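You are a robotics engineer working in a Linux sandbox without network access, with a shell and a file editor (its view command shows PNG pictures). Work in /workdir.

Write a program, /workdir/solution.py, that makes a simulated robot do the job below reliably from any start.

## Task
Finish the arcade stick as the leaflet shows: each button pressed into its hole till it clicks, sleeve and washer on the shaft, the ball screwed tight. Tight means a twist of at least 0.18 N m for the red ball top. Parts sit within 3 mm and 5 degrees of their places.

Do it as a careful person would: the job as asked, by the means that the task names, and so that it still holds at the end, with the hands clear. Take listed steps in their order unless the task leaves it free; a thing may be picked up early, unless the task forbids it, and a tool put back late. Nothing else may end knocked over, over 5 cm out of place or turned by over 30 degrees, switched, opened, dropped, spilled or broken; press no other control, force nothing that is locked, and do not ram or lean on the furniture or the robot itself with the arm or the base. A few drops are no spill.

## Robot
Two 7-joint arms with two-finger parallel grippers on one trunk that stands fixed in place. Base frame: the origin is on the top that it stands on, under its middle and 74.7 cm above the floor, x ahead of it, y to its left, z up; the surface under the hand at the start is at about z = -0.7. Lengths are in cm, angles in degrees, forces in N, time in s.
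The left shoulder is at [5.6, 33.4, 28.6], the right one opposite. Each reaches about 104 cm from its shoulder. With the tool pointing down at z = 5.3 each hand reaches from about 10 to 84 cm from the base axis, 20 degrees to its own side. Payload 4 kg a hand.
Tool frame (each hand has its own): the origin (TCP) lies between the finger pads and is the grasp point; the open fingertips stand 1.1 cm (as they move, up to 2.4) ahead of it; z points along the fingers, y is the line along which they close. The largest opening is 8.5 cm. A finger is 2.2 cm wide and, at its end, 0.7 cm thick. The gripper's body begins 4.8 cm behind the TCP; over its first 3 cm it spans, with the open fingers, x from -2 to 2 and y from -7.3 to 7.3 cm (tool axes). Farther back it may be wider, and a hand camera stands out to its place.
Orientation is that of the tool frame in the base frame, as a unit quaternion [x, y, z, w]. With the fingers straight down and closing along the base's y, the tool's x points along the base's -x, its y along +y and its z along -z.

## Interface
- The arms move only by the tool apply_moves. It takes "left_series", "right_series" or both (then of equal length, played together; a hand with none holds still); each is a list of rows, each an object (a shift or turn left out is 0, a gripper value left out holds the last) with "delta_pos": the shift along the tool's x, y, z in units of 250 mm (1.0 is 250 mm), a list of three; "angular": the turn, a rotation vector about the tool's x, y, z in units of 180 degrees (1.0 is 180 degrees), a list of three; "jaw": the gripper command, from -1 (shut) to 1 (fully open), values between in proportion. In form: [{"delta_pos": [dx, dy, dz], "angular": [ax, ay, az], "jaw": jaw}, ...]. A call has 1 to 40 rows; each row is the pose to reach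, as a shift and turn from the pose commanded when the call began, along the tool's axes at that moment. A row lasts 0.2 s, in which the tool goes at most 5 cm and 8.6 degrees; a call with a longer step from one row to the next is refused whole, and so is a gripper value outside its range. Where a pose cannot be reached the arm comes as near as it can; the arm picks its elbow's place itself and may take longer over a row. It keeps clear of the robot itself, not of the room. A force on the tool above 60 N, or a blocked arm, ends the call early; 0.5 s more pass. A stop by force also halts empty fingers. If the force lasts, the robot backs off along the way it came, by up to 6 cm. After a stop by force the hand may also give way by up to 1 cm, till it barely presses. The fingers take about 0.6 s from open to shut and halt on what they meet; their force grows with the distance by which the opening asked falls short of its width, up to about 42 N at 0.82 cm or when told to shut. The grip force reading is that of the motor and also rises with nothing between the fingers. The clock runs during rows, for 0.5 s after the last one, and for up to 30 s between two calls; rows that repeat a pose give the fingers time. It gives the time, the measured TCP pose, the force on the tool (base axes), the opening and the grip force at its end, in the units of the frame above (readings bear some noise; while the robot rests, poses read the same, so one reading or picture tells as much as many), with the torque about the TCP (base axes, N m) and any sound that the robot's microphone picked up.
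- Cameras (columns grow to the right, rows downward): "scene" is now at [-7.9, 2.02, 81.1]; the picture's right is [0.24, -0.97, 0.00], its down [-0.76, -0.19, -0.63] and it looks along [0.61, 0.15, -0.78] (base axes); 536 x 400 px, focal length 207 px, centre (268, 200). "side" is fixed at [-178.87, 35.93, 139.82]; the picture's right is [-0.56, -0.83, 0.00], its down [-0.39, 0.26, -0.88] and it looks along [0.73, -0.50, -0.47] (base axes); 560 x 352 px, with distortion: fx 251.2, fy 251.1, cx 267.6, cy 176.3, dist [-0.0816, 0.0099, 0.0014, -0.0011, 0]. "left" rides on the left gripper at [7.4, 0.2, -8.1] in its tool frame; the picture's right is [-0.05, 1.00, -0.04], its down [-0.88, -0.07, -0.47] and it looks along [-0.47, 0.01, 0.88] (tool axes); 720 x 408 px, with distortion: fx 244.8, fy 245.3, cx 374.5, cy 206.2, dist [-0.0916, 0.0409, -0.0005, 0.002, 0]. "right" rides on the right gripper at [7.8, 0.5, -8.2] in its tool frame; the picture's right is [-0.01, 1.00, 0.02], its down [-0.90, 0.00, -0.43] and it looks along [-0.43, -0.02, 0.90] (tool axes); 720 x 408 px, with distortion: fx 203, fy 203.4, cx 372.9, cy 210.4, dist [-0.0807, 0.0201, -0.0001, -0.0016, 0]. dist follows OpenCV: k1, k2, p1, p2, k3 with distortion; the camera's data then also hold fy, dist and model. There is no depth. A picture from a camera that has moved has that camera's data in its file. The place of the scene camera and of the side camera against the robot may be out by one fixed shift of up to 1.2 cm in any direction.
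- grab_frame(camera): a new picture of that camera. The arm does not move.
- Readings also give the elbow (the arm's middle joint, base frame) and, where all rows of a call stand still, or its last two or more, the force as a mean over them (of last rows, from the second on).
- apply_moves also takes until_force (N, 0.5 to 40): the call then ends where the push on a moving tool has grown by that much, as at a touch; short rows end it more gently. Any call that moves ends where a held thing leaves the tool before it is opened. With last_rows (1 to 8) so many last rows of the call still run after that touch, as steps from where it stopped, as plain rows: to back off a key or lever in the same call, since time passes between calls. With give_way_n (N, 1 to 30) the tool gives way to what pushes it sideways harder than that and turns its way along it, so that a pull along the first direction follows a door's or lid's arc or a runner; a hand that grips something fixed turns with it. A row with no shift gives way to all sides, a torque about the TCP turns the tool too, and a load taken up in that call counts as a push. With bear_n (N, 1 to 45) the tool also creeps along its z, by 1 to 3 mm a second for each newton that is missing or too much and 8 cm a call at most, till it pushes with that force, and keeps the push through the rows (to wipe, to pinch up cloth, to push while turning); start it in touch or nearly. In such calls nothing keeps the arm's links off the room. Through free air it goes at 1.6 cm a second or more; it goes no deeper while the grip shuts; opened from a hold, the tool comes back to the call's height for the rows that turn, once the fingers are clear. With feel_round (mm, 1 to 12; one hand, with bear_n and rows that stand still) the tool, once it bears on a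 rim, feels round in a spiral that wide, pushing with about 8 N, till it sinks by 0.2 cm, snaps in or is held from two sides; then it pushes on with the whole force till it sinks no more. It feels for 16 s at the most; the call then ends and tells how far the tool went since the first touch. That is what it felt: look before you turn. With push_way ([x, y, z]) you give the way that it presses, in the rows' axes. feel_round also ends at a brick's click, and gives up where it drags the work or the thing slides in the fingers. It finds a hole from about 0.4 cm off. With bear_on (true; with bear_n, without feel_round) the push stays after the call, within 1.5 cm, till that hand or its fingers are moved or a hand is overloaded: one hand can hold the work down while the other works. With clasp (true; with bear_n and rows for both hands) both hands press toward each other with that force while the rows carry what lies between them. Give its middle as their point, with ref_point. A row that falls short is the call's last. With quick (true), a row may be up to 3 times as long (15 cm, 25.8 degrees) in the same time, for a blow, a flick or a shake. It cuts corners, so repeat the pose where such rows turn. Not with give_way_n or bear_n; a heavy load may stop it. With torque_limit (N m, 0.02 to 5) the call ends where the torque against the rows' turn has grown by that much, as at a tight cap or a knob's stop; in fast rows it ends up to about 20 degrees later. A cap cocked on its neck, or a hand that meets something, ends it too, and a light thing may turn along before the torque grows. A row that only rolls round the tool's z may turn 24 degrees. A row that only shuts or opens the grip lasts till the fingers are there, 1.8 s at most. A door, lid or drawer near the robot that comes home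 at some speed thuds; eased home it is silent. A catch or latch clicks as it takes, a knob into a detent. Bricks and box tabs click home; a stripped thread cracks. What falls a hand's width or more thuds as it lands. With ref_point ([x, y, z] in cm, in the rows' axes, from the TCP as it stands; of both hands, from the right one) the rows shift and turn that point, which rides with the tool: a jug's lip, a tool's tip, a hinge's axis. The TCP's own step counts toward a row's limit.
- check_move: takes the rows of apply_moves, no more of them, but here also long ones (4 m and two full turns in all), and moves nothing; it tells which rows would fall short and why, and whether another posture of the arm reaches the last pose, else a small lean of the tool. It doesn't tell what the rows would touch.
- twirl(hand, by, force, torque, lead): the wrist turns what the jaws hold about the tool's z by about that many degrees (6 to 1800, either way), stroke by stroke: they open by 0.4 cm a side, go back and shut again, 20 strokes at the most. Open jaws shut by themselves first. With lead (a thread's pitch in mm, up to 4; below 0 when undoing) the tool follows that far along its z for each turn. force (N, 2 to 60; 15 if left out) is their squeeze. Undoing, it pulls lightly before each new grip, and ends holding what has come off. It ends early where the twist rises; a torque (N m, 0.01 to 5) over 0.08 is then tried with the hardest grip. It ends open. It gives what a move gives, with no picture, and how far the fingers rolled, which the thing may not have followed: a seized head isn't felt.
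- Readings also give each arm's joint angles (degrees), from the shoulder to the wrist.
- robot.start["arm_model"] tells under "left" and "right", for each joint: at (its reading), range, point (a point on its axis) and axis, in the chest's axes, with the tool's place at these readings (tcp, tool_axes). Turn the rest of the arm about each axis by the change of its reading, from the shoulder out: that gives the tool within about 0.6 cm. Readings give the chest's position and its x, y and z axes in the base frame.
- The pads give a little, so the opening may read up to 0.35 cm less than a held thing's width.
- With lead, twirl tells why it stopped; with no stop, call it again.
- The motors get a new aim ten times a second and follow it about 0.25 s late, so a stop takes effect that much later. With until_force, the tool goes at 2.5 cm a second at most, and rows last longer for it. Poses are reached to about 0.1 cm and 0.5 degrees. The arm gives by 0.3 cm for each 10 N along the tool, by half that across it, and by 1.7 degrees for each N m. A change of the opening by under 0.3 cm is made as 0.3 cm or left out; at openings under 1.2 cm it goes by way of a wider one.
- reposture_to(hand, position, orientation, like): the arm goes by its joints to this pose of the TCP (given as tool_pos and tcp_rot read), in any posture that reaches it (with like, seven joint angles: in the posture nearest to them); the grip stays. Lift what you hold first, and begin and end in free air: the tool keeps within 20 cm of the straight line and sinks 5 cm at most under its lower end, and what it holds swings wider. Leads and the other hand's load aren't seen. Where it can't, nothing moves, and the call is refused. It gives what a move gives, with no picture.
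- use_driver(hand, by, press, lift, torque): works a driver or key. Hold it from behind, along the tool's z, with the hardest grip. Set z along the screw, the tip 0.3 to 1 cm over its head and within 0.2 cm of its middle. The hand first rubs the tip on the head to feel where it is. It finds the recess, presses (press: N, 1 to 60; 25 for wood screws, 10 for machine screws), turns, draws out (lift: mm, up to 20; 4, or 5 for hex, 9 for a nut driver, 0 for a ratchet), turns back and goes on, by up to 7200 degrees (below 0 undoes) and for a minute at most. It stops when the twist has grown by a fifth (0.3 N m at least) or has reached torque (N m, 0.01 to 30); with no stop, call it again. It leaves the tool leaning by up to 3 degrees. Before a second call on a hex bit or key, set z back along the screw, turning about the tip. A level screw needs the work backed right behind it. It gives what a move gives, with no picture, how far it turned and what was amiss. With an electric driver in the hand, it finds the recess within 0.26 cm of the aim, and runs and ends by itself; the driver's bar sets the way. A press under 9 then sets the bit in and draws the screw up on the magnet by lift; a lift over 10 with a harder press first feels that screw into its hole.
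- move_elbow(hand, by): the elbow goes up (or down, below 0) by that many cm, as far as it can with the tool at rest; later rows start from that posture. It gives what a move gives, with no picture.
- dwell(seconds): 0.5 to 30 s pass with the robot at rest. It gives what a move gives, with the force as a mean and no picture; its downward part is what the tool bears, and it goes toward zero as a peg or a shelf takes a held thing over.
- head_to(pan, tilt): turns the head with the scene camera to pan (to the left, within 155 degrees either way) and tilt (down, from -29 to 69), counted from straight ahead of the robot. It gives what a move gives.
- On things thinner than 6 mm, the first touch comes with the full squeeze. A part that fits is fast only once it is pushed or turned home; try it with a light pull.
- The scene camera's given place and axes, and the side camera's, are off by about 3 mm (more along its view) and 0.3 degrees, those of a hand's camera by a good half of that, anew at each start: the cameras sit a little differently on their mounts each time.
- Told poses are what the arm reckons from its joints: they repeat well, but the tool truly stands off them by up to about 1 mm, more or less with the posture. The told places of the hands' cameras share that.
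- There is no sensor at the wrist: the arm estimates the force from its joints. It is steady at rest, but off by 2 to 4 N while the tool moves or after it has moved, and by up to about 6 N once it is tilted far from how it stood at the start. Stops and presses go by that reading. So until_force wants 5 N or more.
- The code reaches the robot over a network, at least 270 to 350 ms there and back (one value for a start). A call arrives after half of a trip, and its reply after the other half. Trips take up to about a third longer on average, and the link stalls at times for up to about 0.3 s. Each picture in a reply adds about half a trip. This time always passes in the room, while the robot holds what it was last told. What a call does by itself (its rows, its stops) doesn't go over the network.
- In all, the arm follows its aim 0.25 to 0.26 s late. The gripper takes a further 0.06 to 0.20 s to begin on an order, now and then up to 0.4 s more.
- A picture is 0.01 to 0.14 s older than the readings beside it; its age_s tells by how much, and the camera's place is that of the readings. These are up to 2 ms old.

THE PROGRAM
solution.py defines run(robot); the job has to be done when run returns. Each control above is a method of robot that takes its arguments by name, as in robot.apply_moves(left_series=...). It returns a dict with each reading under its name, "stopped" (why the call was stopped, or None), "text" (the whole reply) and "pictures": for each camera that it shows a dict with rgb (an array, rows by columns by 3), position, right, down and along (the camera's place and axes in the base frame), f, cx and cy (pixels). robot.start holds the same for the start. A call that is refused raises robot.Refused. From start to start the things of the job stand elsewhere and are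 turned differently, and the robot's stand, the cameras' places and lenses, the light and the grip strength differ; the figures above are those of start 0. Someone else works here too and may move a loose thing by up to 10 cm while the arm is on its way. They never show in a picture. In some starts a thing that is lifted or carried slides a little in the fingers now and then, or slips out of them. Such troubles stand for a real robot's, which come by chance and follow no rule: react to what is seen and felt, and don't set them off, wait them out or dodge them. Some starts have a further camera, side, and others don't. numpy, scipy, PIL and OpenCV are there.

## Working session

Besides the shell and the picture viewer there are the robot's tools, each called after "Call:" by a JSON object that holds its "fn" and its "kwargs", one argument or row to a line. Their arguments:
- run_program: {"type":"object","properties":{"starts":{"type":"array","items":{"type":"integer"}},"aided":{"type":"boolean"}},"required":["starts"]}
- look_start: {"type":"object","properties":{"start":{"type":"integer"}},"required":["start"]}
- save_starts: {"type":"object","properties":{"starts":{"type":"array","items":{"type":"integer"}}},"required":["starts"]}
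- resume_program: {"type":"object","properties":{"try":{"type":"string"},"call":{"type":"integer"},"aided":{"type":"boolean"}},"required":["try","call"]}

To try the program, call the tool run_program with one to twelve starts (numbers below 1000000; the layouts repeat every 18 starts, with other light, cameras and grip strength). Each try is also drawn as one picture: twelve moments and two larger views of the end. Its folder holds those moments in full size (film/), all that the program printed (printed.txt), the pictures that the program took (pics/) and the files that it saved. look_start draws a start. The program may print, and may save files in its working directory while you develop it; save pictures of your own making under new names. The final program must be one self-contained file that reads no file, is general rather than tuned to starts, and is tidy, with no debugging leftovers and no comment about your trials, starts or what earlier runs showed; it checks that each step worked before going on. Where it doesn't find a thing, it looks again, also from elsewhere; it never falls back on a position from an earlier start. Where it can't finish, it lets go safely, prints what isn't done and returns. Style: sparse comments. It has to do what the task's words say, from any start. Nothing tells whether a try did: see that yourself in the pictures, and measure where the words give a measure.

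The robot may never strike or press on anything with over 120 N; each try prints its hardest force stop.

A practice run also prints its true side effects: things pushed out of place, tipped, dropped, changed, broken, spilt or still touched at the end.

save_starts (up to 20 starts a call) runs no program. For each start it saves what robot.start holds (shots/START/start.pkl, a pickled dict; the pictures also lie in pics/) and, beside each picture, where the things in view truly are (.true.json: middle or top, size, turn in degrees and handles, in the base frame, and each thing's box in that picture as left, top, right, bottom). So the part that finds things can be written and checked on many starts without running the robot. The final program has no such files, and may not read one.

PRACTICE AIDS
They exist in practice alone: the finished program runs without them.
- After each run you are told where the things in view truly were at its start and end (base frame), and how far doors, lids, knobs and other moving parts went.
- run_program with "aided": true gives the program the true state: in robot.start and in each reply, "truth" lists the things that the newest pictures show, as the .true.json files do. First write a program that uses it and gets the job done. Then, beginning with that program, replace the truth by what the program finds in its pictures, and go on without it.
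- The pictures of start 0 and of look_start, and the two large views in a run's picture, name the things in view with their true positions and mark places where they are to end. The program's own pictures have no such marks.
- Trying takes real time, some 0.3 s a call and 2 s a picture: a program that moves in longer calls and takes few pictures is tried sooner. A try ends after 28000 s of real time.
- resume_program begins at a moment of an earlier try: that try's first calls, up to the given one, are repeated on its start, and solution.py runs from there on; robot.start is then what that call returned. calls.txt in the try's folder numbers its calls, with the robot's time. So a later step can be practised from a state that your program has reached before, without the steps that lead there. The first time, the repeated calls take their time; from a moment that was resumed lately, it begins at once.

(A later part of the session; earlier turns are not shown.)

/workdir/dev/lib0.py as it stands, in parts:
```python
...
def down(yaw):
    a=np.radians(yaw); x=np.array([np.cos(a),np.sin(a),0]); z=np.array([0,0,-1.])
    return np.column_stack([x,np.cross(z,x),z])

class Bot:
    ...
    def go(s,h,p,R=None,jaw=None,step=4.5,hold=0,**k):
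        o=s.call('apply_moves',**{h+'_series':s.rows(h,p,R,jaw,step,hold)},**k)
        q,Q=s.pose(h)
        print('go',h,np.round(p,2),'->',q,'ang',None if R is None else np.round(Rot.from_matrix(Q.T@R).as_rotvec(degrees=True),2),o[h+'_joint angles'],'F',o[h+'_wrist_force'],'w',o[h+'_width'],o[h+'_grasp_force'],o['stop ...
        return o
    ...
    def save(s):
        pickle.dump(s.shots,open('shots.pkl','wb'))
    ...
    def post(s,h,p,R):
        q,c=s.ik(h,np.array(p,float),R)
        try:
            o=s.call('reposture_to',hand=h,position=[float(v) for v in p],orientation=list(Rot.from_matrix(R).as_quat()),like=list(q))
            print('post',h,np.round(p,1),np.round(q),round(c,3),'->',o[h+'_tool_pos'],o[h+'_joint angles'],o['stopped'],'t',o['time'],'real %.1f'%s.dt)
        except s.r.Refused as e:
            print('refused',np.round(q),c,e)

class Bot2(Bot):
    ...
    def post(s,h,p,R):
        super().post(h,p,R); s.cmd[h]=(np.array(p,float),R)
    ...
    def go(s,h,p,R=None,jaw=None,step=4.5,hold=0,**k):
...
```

Call:
{"fn": "resume_program", "kwargs": {
  "try": "006_start4",
  "call": 66,
  "aided": true
}}

```text
start 4: the program ran to its end; ended at 313 s after 39 calls; force stops 0; side effects: as ball is still touched; picture: runs/008_start4/film.png
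truly, at the start (base frame, cm): arcade stick case middle [54.5, -7.9, 4.1], turned -123.0 degrees; shaft sleeve middle [70.7, -31.6, 1.9], turned 163.0 degrees; dust washer middle [74.1, -24.3, 1.1], turned -57.0 degrees; large red button middle [31.2, -4.4, 1.8], turned -77.0 degrees; large yellow button middle [27.6, 8.8, 1.8], turned 146.0 degrees; large green button middle [34.2, 13.2, 1.8], turned -101.0 degrees; large blue button middle [25.2, 3.1, 1.8], turned 166.0 degrees; large white button middle [37.9, 8.6, 1.8], turned 66.0 degrees; large red button middle [33.6, 2.1, 1.8], turned 156.0 degrees; large yellow button middle [48.6, 17.7, 1.3], turned 173.0 degrees; large green button middle [37.8, 18.0, 1.8], turned 119.0 degrees; small orange button middle [73.0, -14.4, 1.8], turned 33.0 degrees; small purple button middle [67.3, -17.9, 1.8], turned 80.0 degrees; small white button middle [65.4, -24.3, 1.8], turned -69.0 degrees; red ball top middle [76.2, -17.5, 1.8], turned 2.0 degrees; arcade stick leaflet middle [33.8, -30.9, 12.9], turned 147.0 degrees
truly, at the end (base frame, cm): arcade stick case middle [54.5, -7.9, 4.1], turned -123.0 degrees; shaft sleeve middle [58.0, 0.9, 5.9], turned 163.0 degrees; dust washer middle [58.0, 0.9, 4.3], turned -57.0 degrees; large red button middle [31.2, -4.4, 1.8], turned -77.0 degrees; large yellow button middle [27.6, 8.8, 1.8], turned 146.0 degrees; large green button middle [34.2, 13.2, 1.8], turned -101.0 degrees; large blue button middle [25.2, 3.1, 1.8], turned 166.0 degrees; large white button middle [37.9, 8.6, 1.8], turned 66.0 degrees; large red button middle [33.6, 2.1, 1.8], turned 156.0 degrees; large yellow button middle [48.6, 17.7, 1.3], turned 173.0 degrees; large green button middle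 [37.8, 18.0, 1.8], turned 119.0 degrees; small orange button middle [73.0, -14.4, 1.8], turned 33.0 degrees; small purple button middle [67.3, -17.9, 1.8], turned 80.0 degrees; small white button middle [65.4, -24.3, 1.8], turned -69.0 degrees; red ball top middle [58.0, 0.8, 9.2], turned 31.0 degrees; button tray middle [34.1, 7.7, 0.2], turned 140.0 degrees
[54.5, -7.9, 4.1]), (36.0, [58.0, 0.8, 9.2])] None
go right [57.97  0.78 10.6 ] err [ 0.01 -0.06 -0.07] ang [ 0.24 -0.14  1.15] F [-0.2, -1.8, 0.8] T [-0.1, -0.03, 0.45] w 3.39 43.4 t 302.9 real 2.0 {} None
A 60 58.9 [-0.1, -0.03, 0.45] [(-123.0, [54.5, -7.9, 4.1]), (35.0, [58.0, 0.8, 9.2])] None
go right [57.97  0.78 10.6 ] err [-0.02 -0.02 -0.07] ang [0.14 0.16 1.02] F [0.3, -1.7, -1.2] T [0.2, -0.09, 0.51] w 3.43 43.9 t 304.1 real 2.1 {} None
A 63 62.0 [0.2, -0.09, 0.51] [(-123.0, [54.5, -7.9, 4.1]), (35.0, [58.0, 0.8, 9.2])] None
go right [57.97  0.78 10.6 ] err [-0.03  0.   -0.06] ang [ 0.16 -0.1   1.25] F [-0.9, 0.3, -1.2] T [-0.29, 0.36, 0.64] w 3.43 43.8 t 305.2 real 2.0 {} None
A 66 64.8 [-0.29, 0.36, 0.64] [(-123.0, [54.5, -7.9, 4.1]), (34.0, [58.0, 0.8, 9.2])] None
go right [57.97  0.78 10.6 ] err [ 0.   -0.05 -0.06] ang [0.08 0.21 1.32] F [-1.3, -0.5, -0.7] T [-0.13, -0.08, 0.59] w 3.47 43.2 t 306.2 real 1.8 {} None
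A 69 67.7 [-0.13, -0.08, 0.59] [(-123.0, [54.5, -7.9, 4.1]), (33.0, [58.0, 0.8, 9.2])] None
go right [57.97  0.78 10.6 ] err [-0.02 -0.02 -0.06] ang [0.3  0.09 0.94] F [0.2, 1.8, 1.0] T [-0.26, 0.62, 0.28] w 3.47 43.9 t 308.0 real 3.2 {} None
A 72 71.1 [-0.26, 0.62, 0.28] [(-123.0, [54.5, -7.9, 4.1]), (32.0, [58.0, 0.8, 9.2])] None
go right [57.97  0.78 10.6 ] err [ 0.   -0.09 -0.06] ang [ 0.1  -0.06  1.07] F [-0.1, 0.0, 0.2] T [-0.04, 0.23, 0.57] w 3.47 44.0 t 309.1 real 2.0 {} None
A 75 73.9 [-0.04, 0.23, 0.57] [(-123.0, [54.5, -7.9, 4.1]), (32.0, [58.0, 0.8, 9.2])] None
go right [57.97  0.78 10.6 ] err [-0.01 -0.08 -0.05] ang [ 0.12 -0.07  0.72] F [-0.3, -1.0, -0.7] T [0.01, -0.16, 0.37] w 3.47 43.5 t 310.2 real 2.0 {} None
A 78 77.3 [0.01, -0.16, 0.37] [(-123.0, [54.5, -7.9, 4.1]), (31.0, [58.0, 0.8, 9.2])] None
go right [57.97  0.78 10.6 ] err [ 0.01 -0.11 -0.05] ang [ 0.13 -0.07  0.8 ] F [0.0, -0.7, -3.6] T [0.06, 0.11, 0.45] w 3.43 44.3 t 311.2 real 1.9 {} None
A 81 80.2 [0.06, 0.11, 0.45] [(-123.0, [54.5, -7.9, 4.1]), (31.0, [58.0, 0.8, 9.2])] None
go right [57.97  0.78 10.6 ] err [-0.02 -0.06 -0.04] ang [0.18 0.17 1.  ] F [-0.4, -1.6, 0.5] T [-0.07, 0.07, 0.36] w 3.43 44.0 t 312.2 real 1.9 {} None
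A 84 83.0 [-0.07, 0.07, 0.36] [(-123.0, [54.5, -7.9, 4.1]), (31.0, [58.0, 0.8, 9.2])] None
go right [57.97  0.78 10.6 ] err [-0.03 -0.04 -0.03] ang [0.14 0.07 0.79] F [-1.9, -2.2, -0.2] T [0.07, 0.14, 0.6] w 3.43 43.9 t 313.3 real 2.1 {} None
A 87 86.2 [0.07, 0.14, 0.6] [(-123.0, [54.5, -7.9, 4.1]), (31.0, [58.0, 0.8, 9.2])] None
```

```bash
cd /workdir; grep '^A' runs/008_start4/printed.txt
```

```text
A -18 -18.3 [0.15, 0.13, 0.05] [(-123.0, [54.5, -7.9, 4.1]), (88.0, [58.0, 0.8, 9.2])] None
A -15 -15.1 [-0.14, 0.31, -0.02] [(-123.0, [54.5, -7.9, 4.1]), (85.0, [58.0, 0.8, 9.2])] None
A -12 -12.3 [0.0, 0.29, -0.01] [(-123.0, [54.5, -7.9, 4.1]), (82.0, [58.0, 0.8, 9.2])] None
A -9 -9.2 [0.15, 0.48, 0.05] [(-123.0, [54.5, -7.9, 4.1]), (79.0, [58.0, 0.8, 9.2])] None
A -6 -6.3 [0.4, 0.19, -0.07] [(-123.0, [54.5, -7.9, 4.1]), (76.0, [58.0, 0.8, 9.2])] None
A -3 -3.3 [0.03, 0.2, -0.15] [(-123.0, [54.5, -7.9, 4.1]), (73.0, [58.0, 0.8, 9.2])] None
A 0 -0.5 [0.2, 0.23, 0.06] [(-123.0, [54.5, -7.9, 4.1]), (70.0, [58.0, 0.8, 9.2])] None
A 3 2.4 [0.32, 0.05, 0.29] [(-123.0, [54.5, -7.9, 4.1]), (67.0, [58.0, 0.8, 9.2])] None
A 6 5.7 [0.41, 0.06, 0.45] [(-123.0, [54.5, -7.9, 4.1]), (64.0, [58.0, 0.8, 9.2])] None
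A 9 8.1 [0.33, 0.11, 0.4] [(-123.0, [54.5, -7.9, 4.1]), (62.0, [58.0, 0.8, 9.2])] None
A 12 11.2 [0.02, 0.3, 0.23] [(-123.0, [54.5, -7.9, 4.1]), (59.0, [58.0, 0.8, 9.2])] None
A 15 14.4 [0.42, -0.05, 0.35] [(-123.0, [54.5, -7.9, 4.1]), (56.0, [58.0, 0.8, 9.2])] None
A 18 17.2 [-0.04, -0.07, 0.46] [(-123.0, [54.5, -7.9, 4.1]), (53.0, [58.0, 0.8, 9.2])] None
A 21 20.0 [0.05, 0.13, 0.34] [(-123.0, [54.5, -7.9, 4.1]), (51.0, [58.0, 0.8, 9.2])] None
A 24 22.9 [-0.19, 0.19, 0.53] [(-123.0, [54.5, -7.9, 4.1]), (49.0, [58.0, 0.8, 9.2])] None
A 27 26.1 [-0.02, 0.12, 0.65] [(-123.0, [54.5, -7.9, 4.1]), (47.0, [58.0, 0.8, 9.2])] None
A 30 28.8 [-0.13, 0.33, 0.63] [(-123.0, [54.5, -7.9, 4.1]), (45.0, [58.0, 0.8, 9.2])] None
A 33 31.8 [-0.18, 0.08, 0.77] [(-123.0, [54.5, -7.9, 4.1]), (43.0, [58.0, 0.8, 9.2])] None
A 36 34.9 [0.06, 0.1, 0.68] [(-123.0, [54.5, -7.9, 4.1]), (41.0, [58.0, 0.8, 9.2])] None
A 39 37.6 [0.0, 0.15, 0.58] [(-123.0, [54.5, -7.9, 4.1]), (38.0, [58.0, 0.8, 9.2])] None
A 42 40.8 [-0.06, 0.39, 0.6] [(-123.0, [54.5, -7.9, 4.1]), (38.0, [58.0, 0.8, 9.2])] None
A 45 43.7 [0.07, -0.28, 0.56] [(-123.0, [54.5, -7.9, 4.1]), (37.0, [58.0, 0.8, 9.2])] None
A 48 47.0 [0.11, -0.04, 0.5] [(-123.0, [54.5, -7.9, 4.1]), (37.0, [58.0, 0.8, 9.2])] None
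A 51 50.4 [-0.19, 0.09, 0.42] [(-123.0, [54.5, -7.9, 4.1]), (36.0, [58.0, 0.8, 9.2])] None
A 54 53.3 [0.12, 0.21, 0.47] [(-123.0, [54.5, -7.9, 4.1]), (36.0, [58.0, 0.8, 9.2])] None
A 57 56.1 [-0.02, 0.14, 0.4] [(-123.0, [54.5, -7.9, 4.1]), (36.0, [58.0, 0.8, 9.2])] None
A 60 58.9 [-0.1, -0.03, 0.45] [(-123.0, [54.5, -7.9, 4.1]), (35.0, [58.0, 0.8, 9.2])] None
A 63 62.0 [0.2, -0.09, 0.51] [(-123.0, [54.5, -7.9, 4.1]), (35.0, [58.0, 0.8, 9.2])] None
A 66 64.8 [-0.29, 0.36, 0.64] [(-123.0, [54.5, -7.9, 4.1]), (34.0, [58.0, 0.8, 9.2])] None
A 69 67.7 [-0.13, -0.08, 0.59] [(-123.0, [54.5, -7.9, 4.1]), (33.0, [58.0, 0.8, 9.2])] None
A 72 71.1 [-0.26, 0.62, 0.28] [(-123.0, [54.5, -7.9, 4.1]), (32.0, [58.0, 0.8, 9.2])] None
A 75 73.9 [-0.04, 0.23, 0.57] [(-123.0, [54.5, -7.9, 4.1]), (32.0, [58.0, 0.8, 9.2])] None
A 78 77.3 [0.01, -0.16, 0.37] [(-123.0, [54.5, -7.9, 4.1]), (31.0, [58.0, 0.8, 9.2])] None
A 81 80.2 [0.06, 0.11, 0.45] [(-123.0, [54.5, -7.9, 4.1]), (31.0, [58.0, 0.8, 9.2])] None
A 84 83.0 [-0.07, 0.07, 0.36] [(-123.0, [54.5, -7.9, 4.1]), (31.0, [58.0, 0.8, 9.2])] None
A 87 86.2 [0.07, 0.14, 0.6] [(-123.0, [54.5, -7.9, 4.1]), (31.0, [58.0, 0.8, 9.2])] None
```

```bash
cd /workdir; cat dev/lib0.py > solution.py; cat >> solution.py <<'E'

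def run(robot):
    b=Bot2(robot); Z=np.array([0,0,1.])
    T={}
    def shot(h,tag):
        o=b.shot(h,tag)
        for n in {t['name'] for t in o['truth']}:
            L=[t for t in o['truth'] if t['name']==n]
            if len(L)>=len(T.get(n,[])): T[n]=L
    shot('scene','scene')
    for h,sg in (('left',-1),('right',1)):
        p,R=b.cmd[h]; p=np.array([p[0],p[1],35]); b.go(h,p)
        s=np.sign(b.last[h+'_joint angles'][6])*sg
        b.go(h,p,down(s*90)); b.go(h,p,down(0))
    b.post('right',[55,-40,35],down(0))
    b.post('left',[42,15,30],down(0)); shot('left','survey')
    b.go('left',[42,15,24],down(45)); shot('left','survey')
    b.go('left',[33,14,17],down(-45)); shot('left','survey')
    c=np.array(T['arcade stick case'][0]['centre'])
    for yaw,z in ((-130,14),(-40,8),(50,14)):
        b.go('left',c+Z*z,down(yaw)); shot('left','cal')
    for n in ('large white button','large yellow button'):
        t=min(T[n],key=lambda t:t['centre'][2])
        b.go('left',t['centre']+Z*8,down(-20),jaw=.3); shot('left',n)
    b.go('left',[38,38,30],down(0))
    b.go('right',[62,-20,30],down(45)); shot('right','survey')
    b.go('right',[68,-24,17],down(-45)); shot('right','survey')
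    for yaw,z in ((-60,14),(30,8),(120,14)):
        b.go('right',c+Z*z,down(yaw)); shot('right','cal')
    for n in ('small white button','shaft sleeve','dust washer'):
        p=T[n][0]['centre']+Z*8.5; d=p[:2]-[6,-33]; p[:2]-=d*max(0,1-70/np.linalg.norm(d))
        if n[:2]=='sm': b.go('right',p+Z*4,down(0))
        b.go('right',p,down(0),jaw=.3); shot('right',n)
    b.save()
E
```

```text
(no output)
```

Call:
{"fn": "run_program", "kwargs": {
  "starts": [18,19,20,21,5,24,25,26,9,10,11,17],
  "aided": true
}}

```text
start 18: the program ran to its end; ended at 73 s after 42 calls; force stops 0; side effects: none; picture: runs/009_start18/film.png
truly, at the start (base frame, cm): arcade stick case middle [55.6, -3.3, 3.7], turned 135.0 degrees; shaft sleeve middle [67.6, -29.2, 1.5], turned 140.0 degrees; dust washer middle [75.3, -26.8, 0.7], turned 137.0 degrees; large red button middle [31.1, 17.8, 1.4], turned -13.0 degrees; large yellow button middle [24.7, 11.3, 1.4], turned 139.0 degrees; large green button middle [36.6, 19.8, 1.4], turned -110.0 degrees; large blue button middle [39.0, 28.5, 1.4], turned 162.0 degrees; large white button middle [39.6, 16.3, 1.4], turned -2.0 degrees; large red button middle [31.3, 6.9, 1.4], turned -4.0 degrees; large yellow button middle [36.8, 10.9, 1.4], turned -4.0 degrees; large green button middle [43.8, 19.8, 1.4], turned -151.0 degrees; small orange button middle [77.1, -15.6, 1.4], turned 78.0 degrees; small purple button middle [64.4, -21.9, 1.4], turned -38.0 degrees; small white button middle [72.3, -19.6, 1.4], turned -65.0 degrees; red ball top middle [81.0, -24.0, 1.5], turned -43.0 degrees; arcade stick leaflet middle [33.4, -26.5, 12.5], turned 149.0 degrees
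truly, at the end (base frame, cm): arcade stick case middle [55.6, -3.3, 3.7], turned 135.0 degrees; shaft sleeve middle [67.6, -29.2, 1.5], turned 140.0 degrees; dust washer middle [75.3, -26.8, 0.7], turned 137.0 degrees; large red button middle [31.1, 17.8, 1.4], turned -13.0 degrees; large yellow button middle [24.7, 11.3, 1.4], turned 139.0 degrees; large green button middle [36.6, 19.8, 1.4], turned -110.0 degrees; large blue button middle [39.0, 28.5, 1.4], turned 162.0 degrees; large white button middle [39.6, 16.3, 1.4], turned -2.0 degrees; large red button middle [31.3, 6.9, 1.4], turned -4.0 degrees; large yellow button middle [36.8, 10.9, 1.4], turned -4.0 degrees; large green button middle [43.8, 19.8, 1.4], turned -151.0 degrees; small orange button middle [77.1, -15.6, 1.4], turned 78.0 degrees; small purple button middle [64.4, -21.9, 1.4], turned -38.0 degrees; small white button middle [72.3, -19.6, 1.4], turned -65.0 degrees; red ball top middle [81.0, -24.0, 1.5], turned -43.0 degrees; stick parts tray middle [73.4, -23.5, 0.2], turned 121.0 degrees
, -0.41, 0.04] w 8.51 0.1 t 30.7 real 2.6 {} None
shot 4 cal real 1.1
go left [55.6 -3.3 11.7] err [-0.07 -0.03 -0.02] ang [0.12 0.32 0.01] F [-0.9, -1.0, 2.1] T [0.25, -0.04, 0.03] w 8.51 0.0 t 34.4 real 2.7 {} None
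shot 5 cal real 1.4
go left [55.6 -3.3 17.7] err [-0.03  0.    0.02] ang [ 0.26 -0.01  0.16] F [-1.4, -0.5, 0.3] T [-0.06, -0.12, -0.06] w 8.51 0.0 t 38.3 real 2.7 {} None
shot 6 cal real 1.1
go left [39.6 16.3  9.4] err [-0.08 -0.03  0.  ] ang [-0.15 -0.21 -0.15] F [0.5, -1.3, 1.4] T [0.08, 0.13, -0.02] w 5.51 0.1 t 41.4 real 2.2 {} None
shot 7 large white button real 1.1
go left [24.7 11.3  9.4] err [-0.03  0.05 -0.01] ang [-0.29 -0.3   0.08] F [-1.1, -0.2, 1.8] T [0.17, -0.11, 0.03] w 5.51 0.0 t 43.5 real 1.5 {} None
shot 8 large yellow button real 1.0
go left [38. 38. 30.] err [ 0.01 -0.06 -0.01] ang [0.11 0.11 0.  ] F [-0.7, -0.6, 0.8] T [0.06, -0.06, 0.0] w 5.51 0.0 t 47.4 real 2.8 {} None
go right [ 62. -20.  30.] err [ 0.03  0.   -0.02] ang [0.02 0.26 0.03] F [-0.5, -0.9, -0.6] T [-0.07, -0.16, -0.02] w 8.51 0.1 t 49.4 real 1.8 {} None
shot 9 survey real 1.1
go right [ 68. -24.  17.] err [-0.01 -0.03  0.01] ang [ 0.13  0.32 -0.28] F [-0.7, -1.3, 0.4] T [-0.01, 0.09, -0.11] w 8.51 0.0 t 53.1 real 2.5 {} None
shot 10 survey real 1.1
go right [55.6 -3.3 17.7] err [-0.06  0.12  0.05] ang [-0.06 -0.1  -0.  ] F [-0.5, 0.8, -0.3] T [-0.06, -0.05, -0.19] w 8.51 0.0 t 55.8 real 1.9 {} None
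shot 11 cal real 1.0
go right [55.6 -3.3 11.7] err [-0.03 -0.02 -0.03] ang [0.08 0.14 0.13] F [-0.1, -1.2, 0.0] T [-0.04, 0.01, -0.11] w 8.51 0.1 t 59.5 real 2.6 {} None
shot 12 cal real 1.2
go right [55.6 -3.3 17.7] err [-0.03 -0.05  0.02] ang [ 0.16  0.04 -0.  ] F [-1.4, -1.1, -0.9] T [0.24, -0.36, -0.28] w 8.51 0.1 t 63.2 real 2.7 {} None
shot 13 cal real 0.8
go right [ 72.3 -19.6  13.9] err [ 0.01 -0.02 -0.01] ang [ 0.    0.23 -0.23] F [-0.9, -0.9, 0.2] T [0.01, -0.17, -0.11] w 8.51 0.1 t 67.5 real 3.0 {} None
go right [ 72.3 -19.6   9.9] err [-0.01 -0.03  0.01] ang [0.   0.11 0.  ] F [0.3, -0.1, 0.2] T [-0.07, -0.03, 0.04] w 5.51 0.0 t 69.1 real 1.3 {} None
shot 14 small white button real 0.7
go right [ 67.6 -29.2  10. ] err [-0.04  0.03  0.04] ang [-0.23  0.    0.  ] F [-0.9, 0.3, 0.9] T [-0.07, -0.11, -0.02] w 5.51 0.2 t 71.0 real 1.2 {} None
shot 15 shaft sleeve real 0.7
go right [ 75.3 -26.8   9.2] err [-0.04  0.04 -0.01] ang [0.11 0.34 0.  ] F [-1.0, -0.7, -1.2] T [-0.07, -0.18, -0.09] w 5.51 0.1 t 72.8 real 1.1 {} None
shot 16 dust washer real 0.8

start 19: the program ran to its end; ended at 76 s after 42 calls; force stops 0; side effects: none; picture: runs/009_start19/film.png
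truly, at the start (base frame, cm): arcade stick case middle [50.6, -8.2, 4.3], turned 133.0 degrees; shaft sleeve middle [70.6, -34.6, 2.1], turned -138.0 degrees; dust washer middle [76.2, -26.3, 1.4], turned -53.0 degrees; large red button middle [36.1, 14.6, 2.1], turned 167.0 degrees; large yellow button middle [27.5, 15.5, 2.1], turned -151.0 degrees; large green button middle [31.8, 11.5, 2.1], turned -113.0 degrees; large blue button middle [48.1, 23.2, 1.6], turned -124.0 degrees; large white button middle [30.7, 3.8, 2.1], turned 120.0 degrees; large red button middle [25.6, 8.6, 2.1], turned 61.0 degrees; large yellow button middle [48.5, 15.6, 1.6], turned -69.0 degrees; large green button middle [34.3, 19.2, 2.1], turned -142.0 degrees; small orange button middle [77.0, -14.6, 2.1], turned 139.0 degrees; small purple button middle [67.4, -26.6, 2.1], turned 130.0 degrees; small white button middle [72.0, -22.5, 2.1], turned -75.0 degrees; red ball top middle [79.1, -19.9, 2.1], turned -60.0 degrees; arcade stick leaflet middle [30.6, -26.6, 13.2], turned 128.0 degrees
truly, at the end (base frame, cm): arcade stick case middle [58.0, -2.9, 4.3], turned 133.0 degrees; shaft sleeve middle [70.6, -34.6, 2.1], turned -138.0 degrees; dust washer middle [76.2, -26.3, 1.4], turned -53.0 degrees; large red button middle [36.1, 14.6, 2.1], turned 167.0 degrees; large yellow button middle [27.5, 15.5, 2.1], turned -151.0 degrees; large green button middle [31.8, 11.5, 2.1], turned -113.0 degrees; large blue button middle [48.1, 23.2, 1.6], turned -124.0 degrees; large white button middle [30.7, 3.8, 2.1], turned 120.0 degrees; large red button middle [25.6, 8.6, 2.1], turned 61.0 degrees; large yellow button middle [48.5, 15.6, 1.6], turned -69.0 degrees; large green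 button middle [34.3, 19.2, 2.1], turned -142.0 degrees; small orange button middle [77.0, -14.6, 2.1], turned 139.0 degrees; small purple button middle [67.4, -26.6, 2.1], turned 130.0 degrees; small white button middle [72.0, -22.5, 2.1], turned -75.0 degrees; red ball top middle [79.1, -19.9, 2.1], turned -60.0 degrees; stick parts tray middle [73.6, -24.1, 0.8], turned 140.0 degrees
0.03, -0.05] w 8.53 0.1 t 31.7 real 2.6 {} None
shot 4 cal real 1.1
go left [50.6 -8.2 12.3] err [ 0.04  0.   -0.04] ang [-0.22  0.08  0.01] F [-0.4, 0.3, 1.3] T [0.06, -0.02, -0.1] w 8.53 0.0 t 35.7 real 3.3 {} None
shot 5 cal real 1.0
go left [50.6 -8.2 18.3] err [0.03 0.05 0.  ] ang [-0.1  -0.05  0.31] F [-0.1, -0.3, 0.6] T [0.11, -0.05, -0.1] w 8.53 0.0 t 39.5 real 2.7 {} None
shot 6 cal real 0.8
go left [30.7  3.8 10.1] err [-0.02  0.07 -0.03] ang [ 0.11 -0.02 -0.04] F [0.2, -0.3, 0.7] T [0.16, -0.08, -0.12] w 5.53 0.1 t 42.7 real 2.2 {} None
shot 7 large white button real 1.0
go left [48.5 15.6  9.6] err [0.02 0.   0.02] ang [ 0.    0.   -0.04] F [-1.2, -0.8, 0.3] T [0.15, -0.07, -0.15] w 5.53 0.1 t 45.8 real 2.2 {} None
shot 8 large yellow button real 1.0
go left [38. 38. 30.] err [-0.05 -0.1   0.02] ang [ 0.11 -0.11  0.11] F [-1.1, -0.8, 1.0] T [-0.02, -0.19, -0.11] w 5.53 0.1 t 49.0 real 2.2 {} None
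go right [ 62. -20.  30.] err [-0.03  0.03  0.02] ang [0.   0.   0.03] F [-1.6, 0.1, -1.2] T [-0.12, -0.18, 0.0] w 8.53 0.1 t 51.3 real 1.9 {} None
shot 9 survey real 0.9
go right [ 68. -24.  17.] err [ 0.01  0.02 -0.08] ang [ 0.09  0.21 -0.03] F [-1.0, -0.1, -2.0] T [0.03, -0.07, 0.12] w 8.53 0.1 t 55.1 real 2.5 {} None
shot 10 survey real 0.8
go right [50.6 -8.2 18.3] err [-0.04 -0.01  0.  ] ang [-0.21 -0.14  0.1 ] F [0.3, 2.9, -1.3] T [-0.37, 0.01, 0.04] w 8.53 0.1 t 57.9 real 1.8 {} None
shot 11 cal real 0.8
go right [50.6 -8.2 12.3] err [-0.02  0.   -0.01] ang [ 0.    0.   -0.09] F [0.2, 2.7, -1.6] T [-0.46, 0.03, 0.11] w 8.53 0.0 t 61.6 real 2.6 {} None
shot 12 cal real 1.1
go right [50.6 -8.2 18.3] err [ 0.06 -0.06  0.  ] ang [ 0.1  -0.06  0.1 ] F [-0.5, 1.8, -2.7] T [-0.27, -0.02, 0.05] w 8.53 0.1 t 65.3 real 2.6 {} None
shot 13 cal real 0.8
go right [ 72.  -22.5  14.6] err [-0.04  0.   -0.03] ang [-0.23  0.34  0.  ] F [-0.8, 1.9, -1.6] T [-0.37, -0.04, -0.01] w 8.53 0.0 t 69.7 real 3.1 {} None
go right [ 72.  -22.5  10.6] err [-0.01  0.01  0.01] ang [-0.11  0.23  0.23] F [0.0, 1.5, -1.2] T [-0.39, 0.04, 0.03] w 5.53 0.1 t 71.2 real 1.3 {} None
shot 14 small white button real 0.8
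go right [ 70.6 -34.6  10.6] err [-0.08  0.02  0.02] ang [-0.46  0.23  0.34] F [0.6, -0.3, -1.9] T [0.07, 0.25, -0.01] w 5.53 0.0 t 73.1 real 1.3 {} None
shot 15 shaft sleeve real 0.9
go right [ 75.68 -26.35   9.9 ] err [-0.05 -0.09 -0.04] ang [ 0.11  0.11 -0.11] F [-0.2, -0.6, -2.2] T [0.07, -0.07, 0.09] w 5.53 0.1 t 75.1 real 1.2 {} None
shot 16 dust washer real 1.0

start 20: the program ran to its end; ended at 74 s after 42 calls; force stops 0; side effects: none; picture: runs/009_start20/film.png
truly, at the start (base frame, cm): arcade stick case middle [56.9, -10.5, 4.0], turned 132.0 degrees; shaft sleeve middle [64.2, -41.0, 1.8], turned 44.0 degrees; dust washer middle [72.1, -37.1, 1.0], turned 88.0 degrees; large red button middle [31.6, 11.1, 1.7], turned 113.0 degrees; large yellow button middle [30.2, 2.6, 1.7], turned 93.0 degrees; large green button middle [26.1, 5.6, 1.7], turned -89.0 degrees; large blue button middle [42.4, 20.2, 1.7], turned -12.0 degrees; large white button middle [41.7, 7.9, 1.7], turned 61.0 degrees; large red button middle [35.5, 4.9, 1.7], turned 98.0 degrees; large yellow button middle [35.3, 16.4, 1.7], turned -136.0 degrees; large green button middle [45.3, 11.3, 1.7], turned -83.0 degrees; small orange button middle [74.7, -28.1, 1.7], turned -155.0 degrees; small purple button middle [67.4, -32.8, 1.7], turned -106.0 degrees; small white button middle [63.7, -34.2, 1.7], turned 40.0 degrees; red ball top middle [77.1, -33.6, 1.7], turned 139.0 degrees; arcade stick leaflet middle [28.4, -28.5, 12.8], turned 129.0 degrees
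truly, at the end (base frame, cm): arcade stick case middle [56.9, -10.5, 4.0], turned 132.0 degrees; shaft sleeve middle [64.2, -41.0, 1.8], turned 44.0 degrees; dust washer middle [72.1, -37.1, 1.0], turned 88.0 degrees; large red button middle [31.6, 11.1, 1.7], turned 113.0 degrees; large yellow button middle [30.2, 2.6, 1.7], turned 93.0 degrees; large green button middle [26.1, 5.6, 1.7], turned -89.0 degrees; large blue button middle [42.4, 20.2, 1.7], turned -12.0 degrees; large white button middle [41.7, 7.9, 1.7], turned 61.0 degrees; large red button middle [35.5, 4.9, 1.7], turned 98.0 degrees; large yellow button middle [35.3, 16.4, 1.7], turned -136.0 degrees; large green button middle [45.3, 11.3, 1.7], turned -83.0 degrees; small orange button middle [74.7, -28.1, 1.7], turned -155.0 degrees; small purple button middle [67.4, -32.8, 1.7], turned -106.0 degrees; small white button middle [63.7, -34.2, 1.7], turned 40.0 degrees; red ball top middle [77.1, -33.6, 1.7], turned 139.0 degrees; stick parts tray middle [70.5, -33.7, 0.5], turned 119.0 degrees
 -0.06] w 8.51 0.0 t 29.6 real 2.7 {} None
shot 4 cal real 1.6
go left [ 56.9 -10.5  12. ] err [-0.05 -0.04 -0.06] ang [0.08 0.22 0.23] F [-0.3, 0.9, 2.7] T [-0.17, -0.12, 0.03] w 8.51 0.0 t 33.4 real 2.9 {} None
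shot 5 cal real 1.1
go left [ 56.9 -10.5  18. ] err [-0.05  0.01  0.08] ang [ 0.26 -0.01  0.05] F [-1.1, 1.7, 0.3] T [-0.34, -0.28, -0.11] w 8.51 0.0 t 37.2 real 2.8 {} None
shot 6 cal real 1.3
go left [41.7  7.9  9.7] err [-0.01  0.05  0.03] ang [ 0.07 -0.25 -0.15] F [-1.6, -1.7, 1.7] T [0.23, -0.47, 0.0] w 5.51 0.1 t 40.3 real 2.3 {} None
shot 7 large white button real 0.9
go left [30.2  2.6  9.7] err [-0.02  0.02 -0.04] ang [-0.04 -0.23  0.08] F [1.0, 1.1, 1.7] T [-0.26, 0.07, -0.04] w 5.51 0.1 t 42.5 real 1.5 {} None
shot 8 large yellow button real 1.1
go left [38. 38. 30.] err [-0.05  0.    0.  ] ang [ 0.11  0.   -0.11] F [-0.2, 0.5, 2.0] T [-0.18, -0.15, 0.0] w 5.51 0.1 t 46.0 real 2.5 {} None
go right [ 62. -20.  30.] err [ 0.06 -0.12  0.1 ] ang [-0.26  0.02  0.03] F [-0.3, 0.1, -0.3] T [0.11, -0.13, -0.06] w 8.51 0.1 t 48.8 real 2.0 {} None
shot 9 survey real 1.2
go right [ 68. -24.  17.] err [-0.02 -0.12 -0.05] ang [ 0.13  0.32 -0.28] F [0.0, -0.8, -1.1] T [0.34, -0.04, 0.15] w 8.51 0.1 t 52.5 real 2.6 {} None
shot 10 survey real 0.8
go right [ 56.9 -10.5  18. ] err [ 0.06 -0.06 -0.09] ang [-0.14  0.21 -0.  ] F [0.0, -0.3, 0.4] T [0.19, -0.01, 0.02] w 8.51 0.1 t 55.5 real 2.0 {} None
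shot 11 cal real 1.3
go right [ 56.9 -10.5  12. ] err [ 0.06  0.01 -0.09] ang [-0.11 -0.03  0.16] F [0.2, -0.2, 0.0] T [0.22, -0.05, 0.04] w 8.51 0.1 t 59.4 real 2.8 {} None
shot 12 cal real 1.3
go right [ 56.9 -10.5  18. ] err [-0.01  0.05  0.06] ang [ 0.1  -0.06 -0.26] F [-0.9, 0.4, -0.5] T [-0.05, -0.08, 0.09] w 8.51 0.2 t 63.9 real 3.2 {} None
shot 13 cal real 1.2
go right [ 63.7 -34.2  14.2] err [ 0.01 -0.03 -0.08] ang [-0.34  0.23  0.11] F [0.3, -0.8, 0.1] T [0.18, -0.02, -0.02] w 8.51 0.1 t 68.3 real 3.2 {} None
go right [ 63.7 -34.2  10.2] err [-0.05  0.   -0.03] ang [-0.23  0.23  0.23] F [0.5, -0.9, -0.8] T [0.23, 0.03, 0.01] w 5.51 0.1 t 69.8 real 1.1 {} None
shot 14 small white button real 1.1
go right [ 64.2 -41.   10.3] err [-0.04 -0.02 -0.05] ang [-0.34  0.23  0.23] F [0.9, 0.5, -0.7] T [0.0, 0.23, 0.01] w 5.51 0.1 t 71.6 real 1.0 {} None
shot 15 shaft sleeve real 0.9
go right [ 72.1 -37.1   9.5] err [-0.04  0.02 -0.07] ang [-0.11  0.34  0.23] F [0.3, 0.2, 0.2] T [0.03, -0.01, 0.1] w 5.51 0.1 t 73.5 real 1.3 {} None
shot 16 dust washer real 0.8

start 21: the program ran to its end; ended at 77 s after 42 calls; force stops 0; side effects: none; picture: runs/009_start21/film.png
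truly, at the start (base frame, cm): arcade stick case middle [50.6, -4.1, 3.4], turned 41.0 degrees; shaft sleeve middle [57.1, -32.5, 1.2], turned 130.0 degrees; dust washer middle [65.4, -26.4, 0.5], turned 116.0 degrees; large red button middle [22.6, 11.2, 1.2], turned 174.0 degrees; large yellow button middle [39.7, 24.4, 1.2], turned 83.0 degrees; large green button middle [27.1, 17.4, 1.2], turned 3.0 degrees; large blue button middle [34.8, 16.9, 1.2], turned 164.0 degrees; large white button middle [30.1, 22.2, 1.2], turned 14.0 degrees; large red button middle [26.7, 3.9, 1.2], turned 83.0 degrees; large yellow button middle [48.9, 19.1, 0.7], turned 47.0 degrees; large green button middle [30.2, 12.5, 1.2], turned -10.0 degrees; small orange button middle [54.8, -23.1, 1.2], turned 1.0 degrees; small purple button middle [64.7, -15.1, 1.2], turned 128.0 degrees; small white button middle [61.7, -20.3, 1.2], turned -46.0 degrees; red ball top middle [69.9, -20.4, 1.2], turned -4.0 degrees; arcade stick leaflet middle [24.7, -22.5, 12.3], turned 123.0 degrees
truly, at the end (base frame, cm): arcade stick case middle [50.6, -4.1, 3.4], turned 41.0 degrees; dust washer middle [65.4, -26.4, 0.5], turned 116.0 degrees; large red button middle [22.6, 11.2, 1.2], turned 174.0 degrees; large yellow button middle [39.7, 24.4, 1.2], turned 83.0 degrees; large green button middle [27.1, 17.4, 1.2], turned 3.0 degrees; large blue button middle [34.8, 16.9, 1.2], turned 164.0 degrees; large white button middle [30.1, 22.2, 1.2], turned 14.0 degrees; large red button middle [26.7, 3.9, 1.2], turned 83.0 degrees; large yellow button middle [48.9, 19.1, 0.7], turned 47.0 degrees; large green button middle [30.2, 12.5, 1.2], turned -10.0 degrees; small orange button middle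 [54.8, -23.1, 1.2], turned 1.0 degrees; small purple button middle [64.7, -15.1, 1.2], turned 128.0 degrees; small white button middle [61.7, -20.3, 1.2], turned -46.0 degrees; red ball top middle [69.9, -20.4, 1.2], turned -4.0 degrees; stick parts tray middle [63.1, -23.4, -0.1], turned 128.0 degrees; teal t-shirt middle [71.9, -57.1, 3.4], its own corners (two of the hem, then the upper outer ends) [[78.5, -50.4, -0.7], [72.3, -59.2, -0.8], [69.6, -42.1, 0.2], [81.0, -57.1, -0.9]], the middle of its top edge [61.5, -61.9, -0.5], 12% lying open
6, -0.03] w 8.51 0.1 t 31.5 real 2.5 {} None
shot 4 cal real 0.8
go left [50.6 -4.1 11.4] err [ 0.01  0.04 -0.04] ang [-0.07  0.15  0.23] F [-0.7, 2.0, -0.4] T [0.01, -0.05, 0.07] w 8.51 0.0 t 35.3 real 2.7 {} None
shot 5 cal real 1.0
go left [50.6 -4.1 17.4] err [-0.03 -0.07  0.06] ang [ 0.1   0.05 -0.1 ] F [-1.5, 2.4, 0.1] T [-0.25, -0.11, -0.17] w 8.51 0.0 t 39.2 real 2.6 {} None
shot 6 cal real 0.8
go left [30.1 22.2  9.2] err [-0.04  0.04  0.01] ang [ 0.07 -0.25  0.19] F [-0.2, 1.0, -0.1] T [0.01, -0.2, -0.04] w 5.52 0.0 t 42.6 real 2.4 {} None
shot 7 large white button real 1.1
go left [48.9 19.1  8.7] err [ 0.05  0.   -0.05] ang [ 0.13  0.09 -0.04] F [-1.1, 1.6, -0.2] T [-0.35, -0.25, 0.06] w 5.52 0.1 t 45.0 real 1.6 {} None
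shot 8 large yellow button real 0.9
go left [38. 38. 30.] err [ 0.07 -0.11 -0.02] ang [-0.11  0.11 -0.23] F [-0.7, 2.3, -0.6] T [-0.44, -0.11, -0.09] w 5.52 0.1 t 48.6 real 2.5 {} None
go right [ 62. -20.  30.] err [ 0.    0.05 -0.03] ang [-0.06 -0.15  0.03] F [-0.7, -1.7, 0.5] T [0.24, -0.19, -0.01] w 8.51 0.1 t 50.9 real 1.9 {} None
shot 9 survey real 0.9
go right [ 68. -24.  17.] err [ 0.06 -0.05  0.01] ang [-0.15 -0.06 -0.18] F [-1.5, -0.5, 0.1] T [0.05, -0.33, 0.0] w 8.51 0.1 t 54.9 real 2.6 {} None
shot 10 survey real 0.9
go right [50.6 -4.1 17.4] err [ 0.01 -0.08  0.02] ang [-0.02 -0.26 -0.  ] F [-0.3, -1.0, -1.0] T [0.26, -0.07, -0.09] w 8.51 0.1 t 58.3 real 2.2 {} None
shot 11 cal real 0.8
go right [50.6 -4.1 11.4] err [-0.02 -0.01  0.  ] ang [ 0.03 -0.11  0.02] F [-1.2, -0.4, 0.7] T [0.1, -0.18, 0.05] w 8.51 0.0 t 62.9 real 3.2 {} None
shot 12 cal real 0.9
go right [50.6 -4.1 17.4] err [ 0.01 -0.04  0.  ] ang [0.06 0.1  0.1 ] F [-1.2, -0.5, -0.9] T [0.03, -0.31, 0.02] w 8.51 0.1 t 66.8 real 2.7 {} None
shot 13 cal real 0.8
go right [ 61.7 -20.3  13.7] err [-0.02 -0.04 -0.05] ang [ 0.11 -0.11 -0.23] F [-0.5, -0.4, -0.2] T [0.0, -0.17, 0.08] w 8.51 0.1 t 71.2 real 3.2 {} None
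go right [ 61.7 -20.3   9.7] err [-0.02 -0.01  0.  ] ang [ 0.11 -0.11  0.  ] F [-1.0, -0.2, -1.7] T [0.07, -0.26, -0.07] w 5.52 0.1 t 72.8 real 1.3 {} None
shot 14 small white button real 0.8
go right [ 57.1 -32.5   9.7] err [0.01 0.04 0.06] ang [-0.11 -0.34  0.  ] F [-0.9, -1.6, -0.7] T [0.24, -0.06, 0.08] w 5.52 0.0 t 74.7 real 1.3 {} None
shot 15 shaft sleeve real 0.9
go right [ 65.4 -26.4   9. ] err [ 0.05  0.05 -0.01] ang [0.23 0.   0.  ] F [-0.3, 0.1, -0.9] T [-0.14, -0.28, 0.16] w 5.52 0.1 t 76.8 real 1.3 {} None
shot 16 dust washer real 0.9

start 5: the program ran to its end; ended at 80 s after 42 calls; force stops 0; side effects: none; picture: runs/009_start5/film.png
truly, at the start (base frame, cm): arcade stick case middle [54.5, -1.8, 4.1], turned -34.0 degrees; shaft sleeve middle [70.4, -32.9, 1.9], turned -98.0 degrees; dust washer middle [76.0, -24.9, 1.1], turned -38.0 degrees; large red button middle [24.9, 7.6, 1.9], turned -3.0 degrees; large yellow button middle [37.7, 12.0, 1.9], turned 128.0 degrees; large green button middle [27.1, 12.3, 1.9], turned -146.0 degrees; large blue button middle [42.5, 26.7, 1.4], turned 120.0 degrees; large white button middle [37.1, 21.1, 1.9], turned -16.0 degrees; large red button middle [28.7, 4.1, 1.9], turned 5.0 degrees; large yellow button middle [30.6, 19.1, 1.9], turned -65.0 degrees; large green button middle [34.1, 6.8, 1.9], turned 52.0 degrees; small orange button middle [68.4, -21.5, 1.9], turned -174.0 degrees; small purple button middle [63.4, -26.5, 1.9], turned -10.0 degrees; small white button middle [74.8, -12.4, 1.9], turned -24.0 degrees; red ball top middle [80.7, -20.5, 1.9], turned -139.0 degrees; arcade stick leaflet middle [34.1, -24.7, 13.0], turned 143.0 degrees
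truly, at the end (base frame, cm): arcade stick case middle [54.5, -1.8, 4.1], turned -34.0 degrees; shaft sleeve middle [70.4, -32.9, 1.9], turned -98.0 degrees; dust washer middle [76.0, -24.9, 1.1], turned -38.0 degrees; large red button middle [24.9, 7.6, 1.9], turned -3.0 degrees; large yellow button middle [37.7, 12.0, 1.9], turned 128.0 degrees; large green button middle [27.1, 12.3, 1.9], turned -146.0 degrees; large blue button middle [42.5, 26.7, 1.4], turned 120.0 degrees; large white button middle [37.1, 21.1, 1.9], turned -16.0 degrees; large red button middle [28.7, 4.1, 1.9], turned 5.0 degrees; large yellow button middle [30.6, 19.1, 1.9], turned -65.0 degrees; large green button middle [34.1, 6.8, 1.9], turned 52.0 degrees; small orange button middle [68.4, -21.5, 1.9], turned -174.0 degrees; small purple button middle [63.4, -26.5, 1.9], turned -10.0 degrees; small white button middle [74.8, -12.4, 1.9], turned -24.0 degrees; red ball top middle [80.7, -20.5, 1.9], turned -139.0 degrees; stick parts tray middle [72.8, -23.1, 0.6], turned 147.0 degrees
.13, 0.03] w 8.52 0.1 t 32.4 real 2.6 {} None
shot 4 cal real 1.1
go left [54.5 -1.8 12.1] err [ 0.01  0.   -0.01] ang [0.15 0.07 0.01] F [-1.1, -0.6, 0.6] T [-0.01, -0.09, 0.03] w 8.52 0.1 t 36.1 real 2.9 {} None
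shot 5 cal real 1.3
go left [54.5 -1.8 18.1] err [0.03 0.03 0.06] ang [ 0.15 -0.31  0.05] F [-0.1, 0.0, 0.5] T [-0.09, 0.14, 0.02] w 8.52 0.1 t 39.8 real 2.7 {} None
shot 6 cal real 1.2
go left [37.1 21.1  9.9] err [-0.01  0.01  0.  ] ang [-0.02 -0.11 -0.17] F [-1.7, -0.5, 0.7] T [0.05, -0.18, 0.04] w 5.52 0.2 t 43.1 real 2.5 {} None
shot 7 large white button real 1.4
go left [37.7 12.   9.9] err [-0.01 -0.02 -0.02] ang [-0.23  0.04 -0.15] F [-1.0, -0.2, 0.0] T [0.03, -0.06, -0.02] w 5.52 0.0 t 45.1 real 1.4 {} None
shot 8 large yellow button real 1.1
go left [38. 38. 30.] err [ 0.04 -0.14 -0.1 ] ang [ 0.11 -0.23 -0.11] F [-0.4, 0.5, 0.7] T [-0.09, 0.06, 0.01] w 5.52 0.0 t 48.8 real 2.7 {} None
go right [ 62. -20.  30.] err [ 0.05 -0.07  0.09] ang [ 0.11  0.04 -0.08] F [-0.9, -0.8, 0.9] T [0.06, -0.17, 0.16] w 8.52 0.1 t 51.6 real 2.7 {} None
shot 9 survey real 1.3
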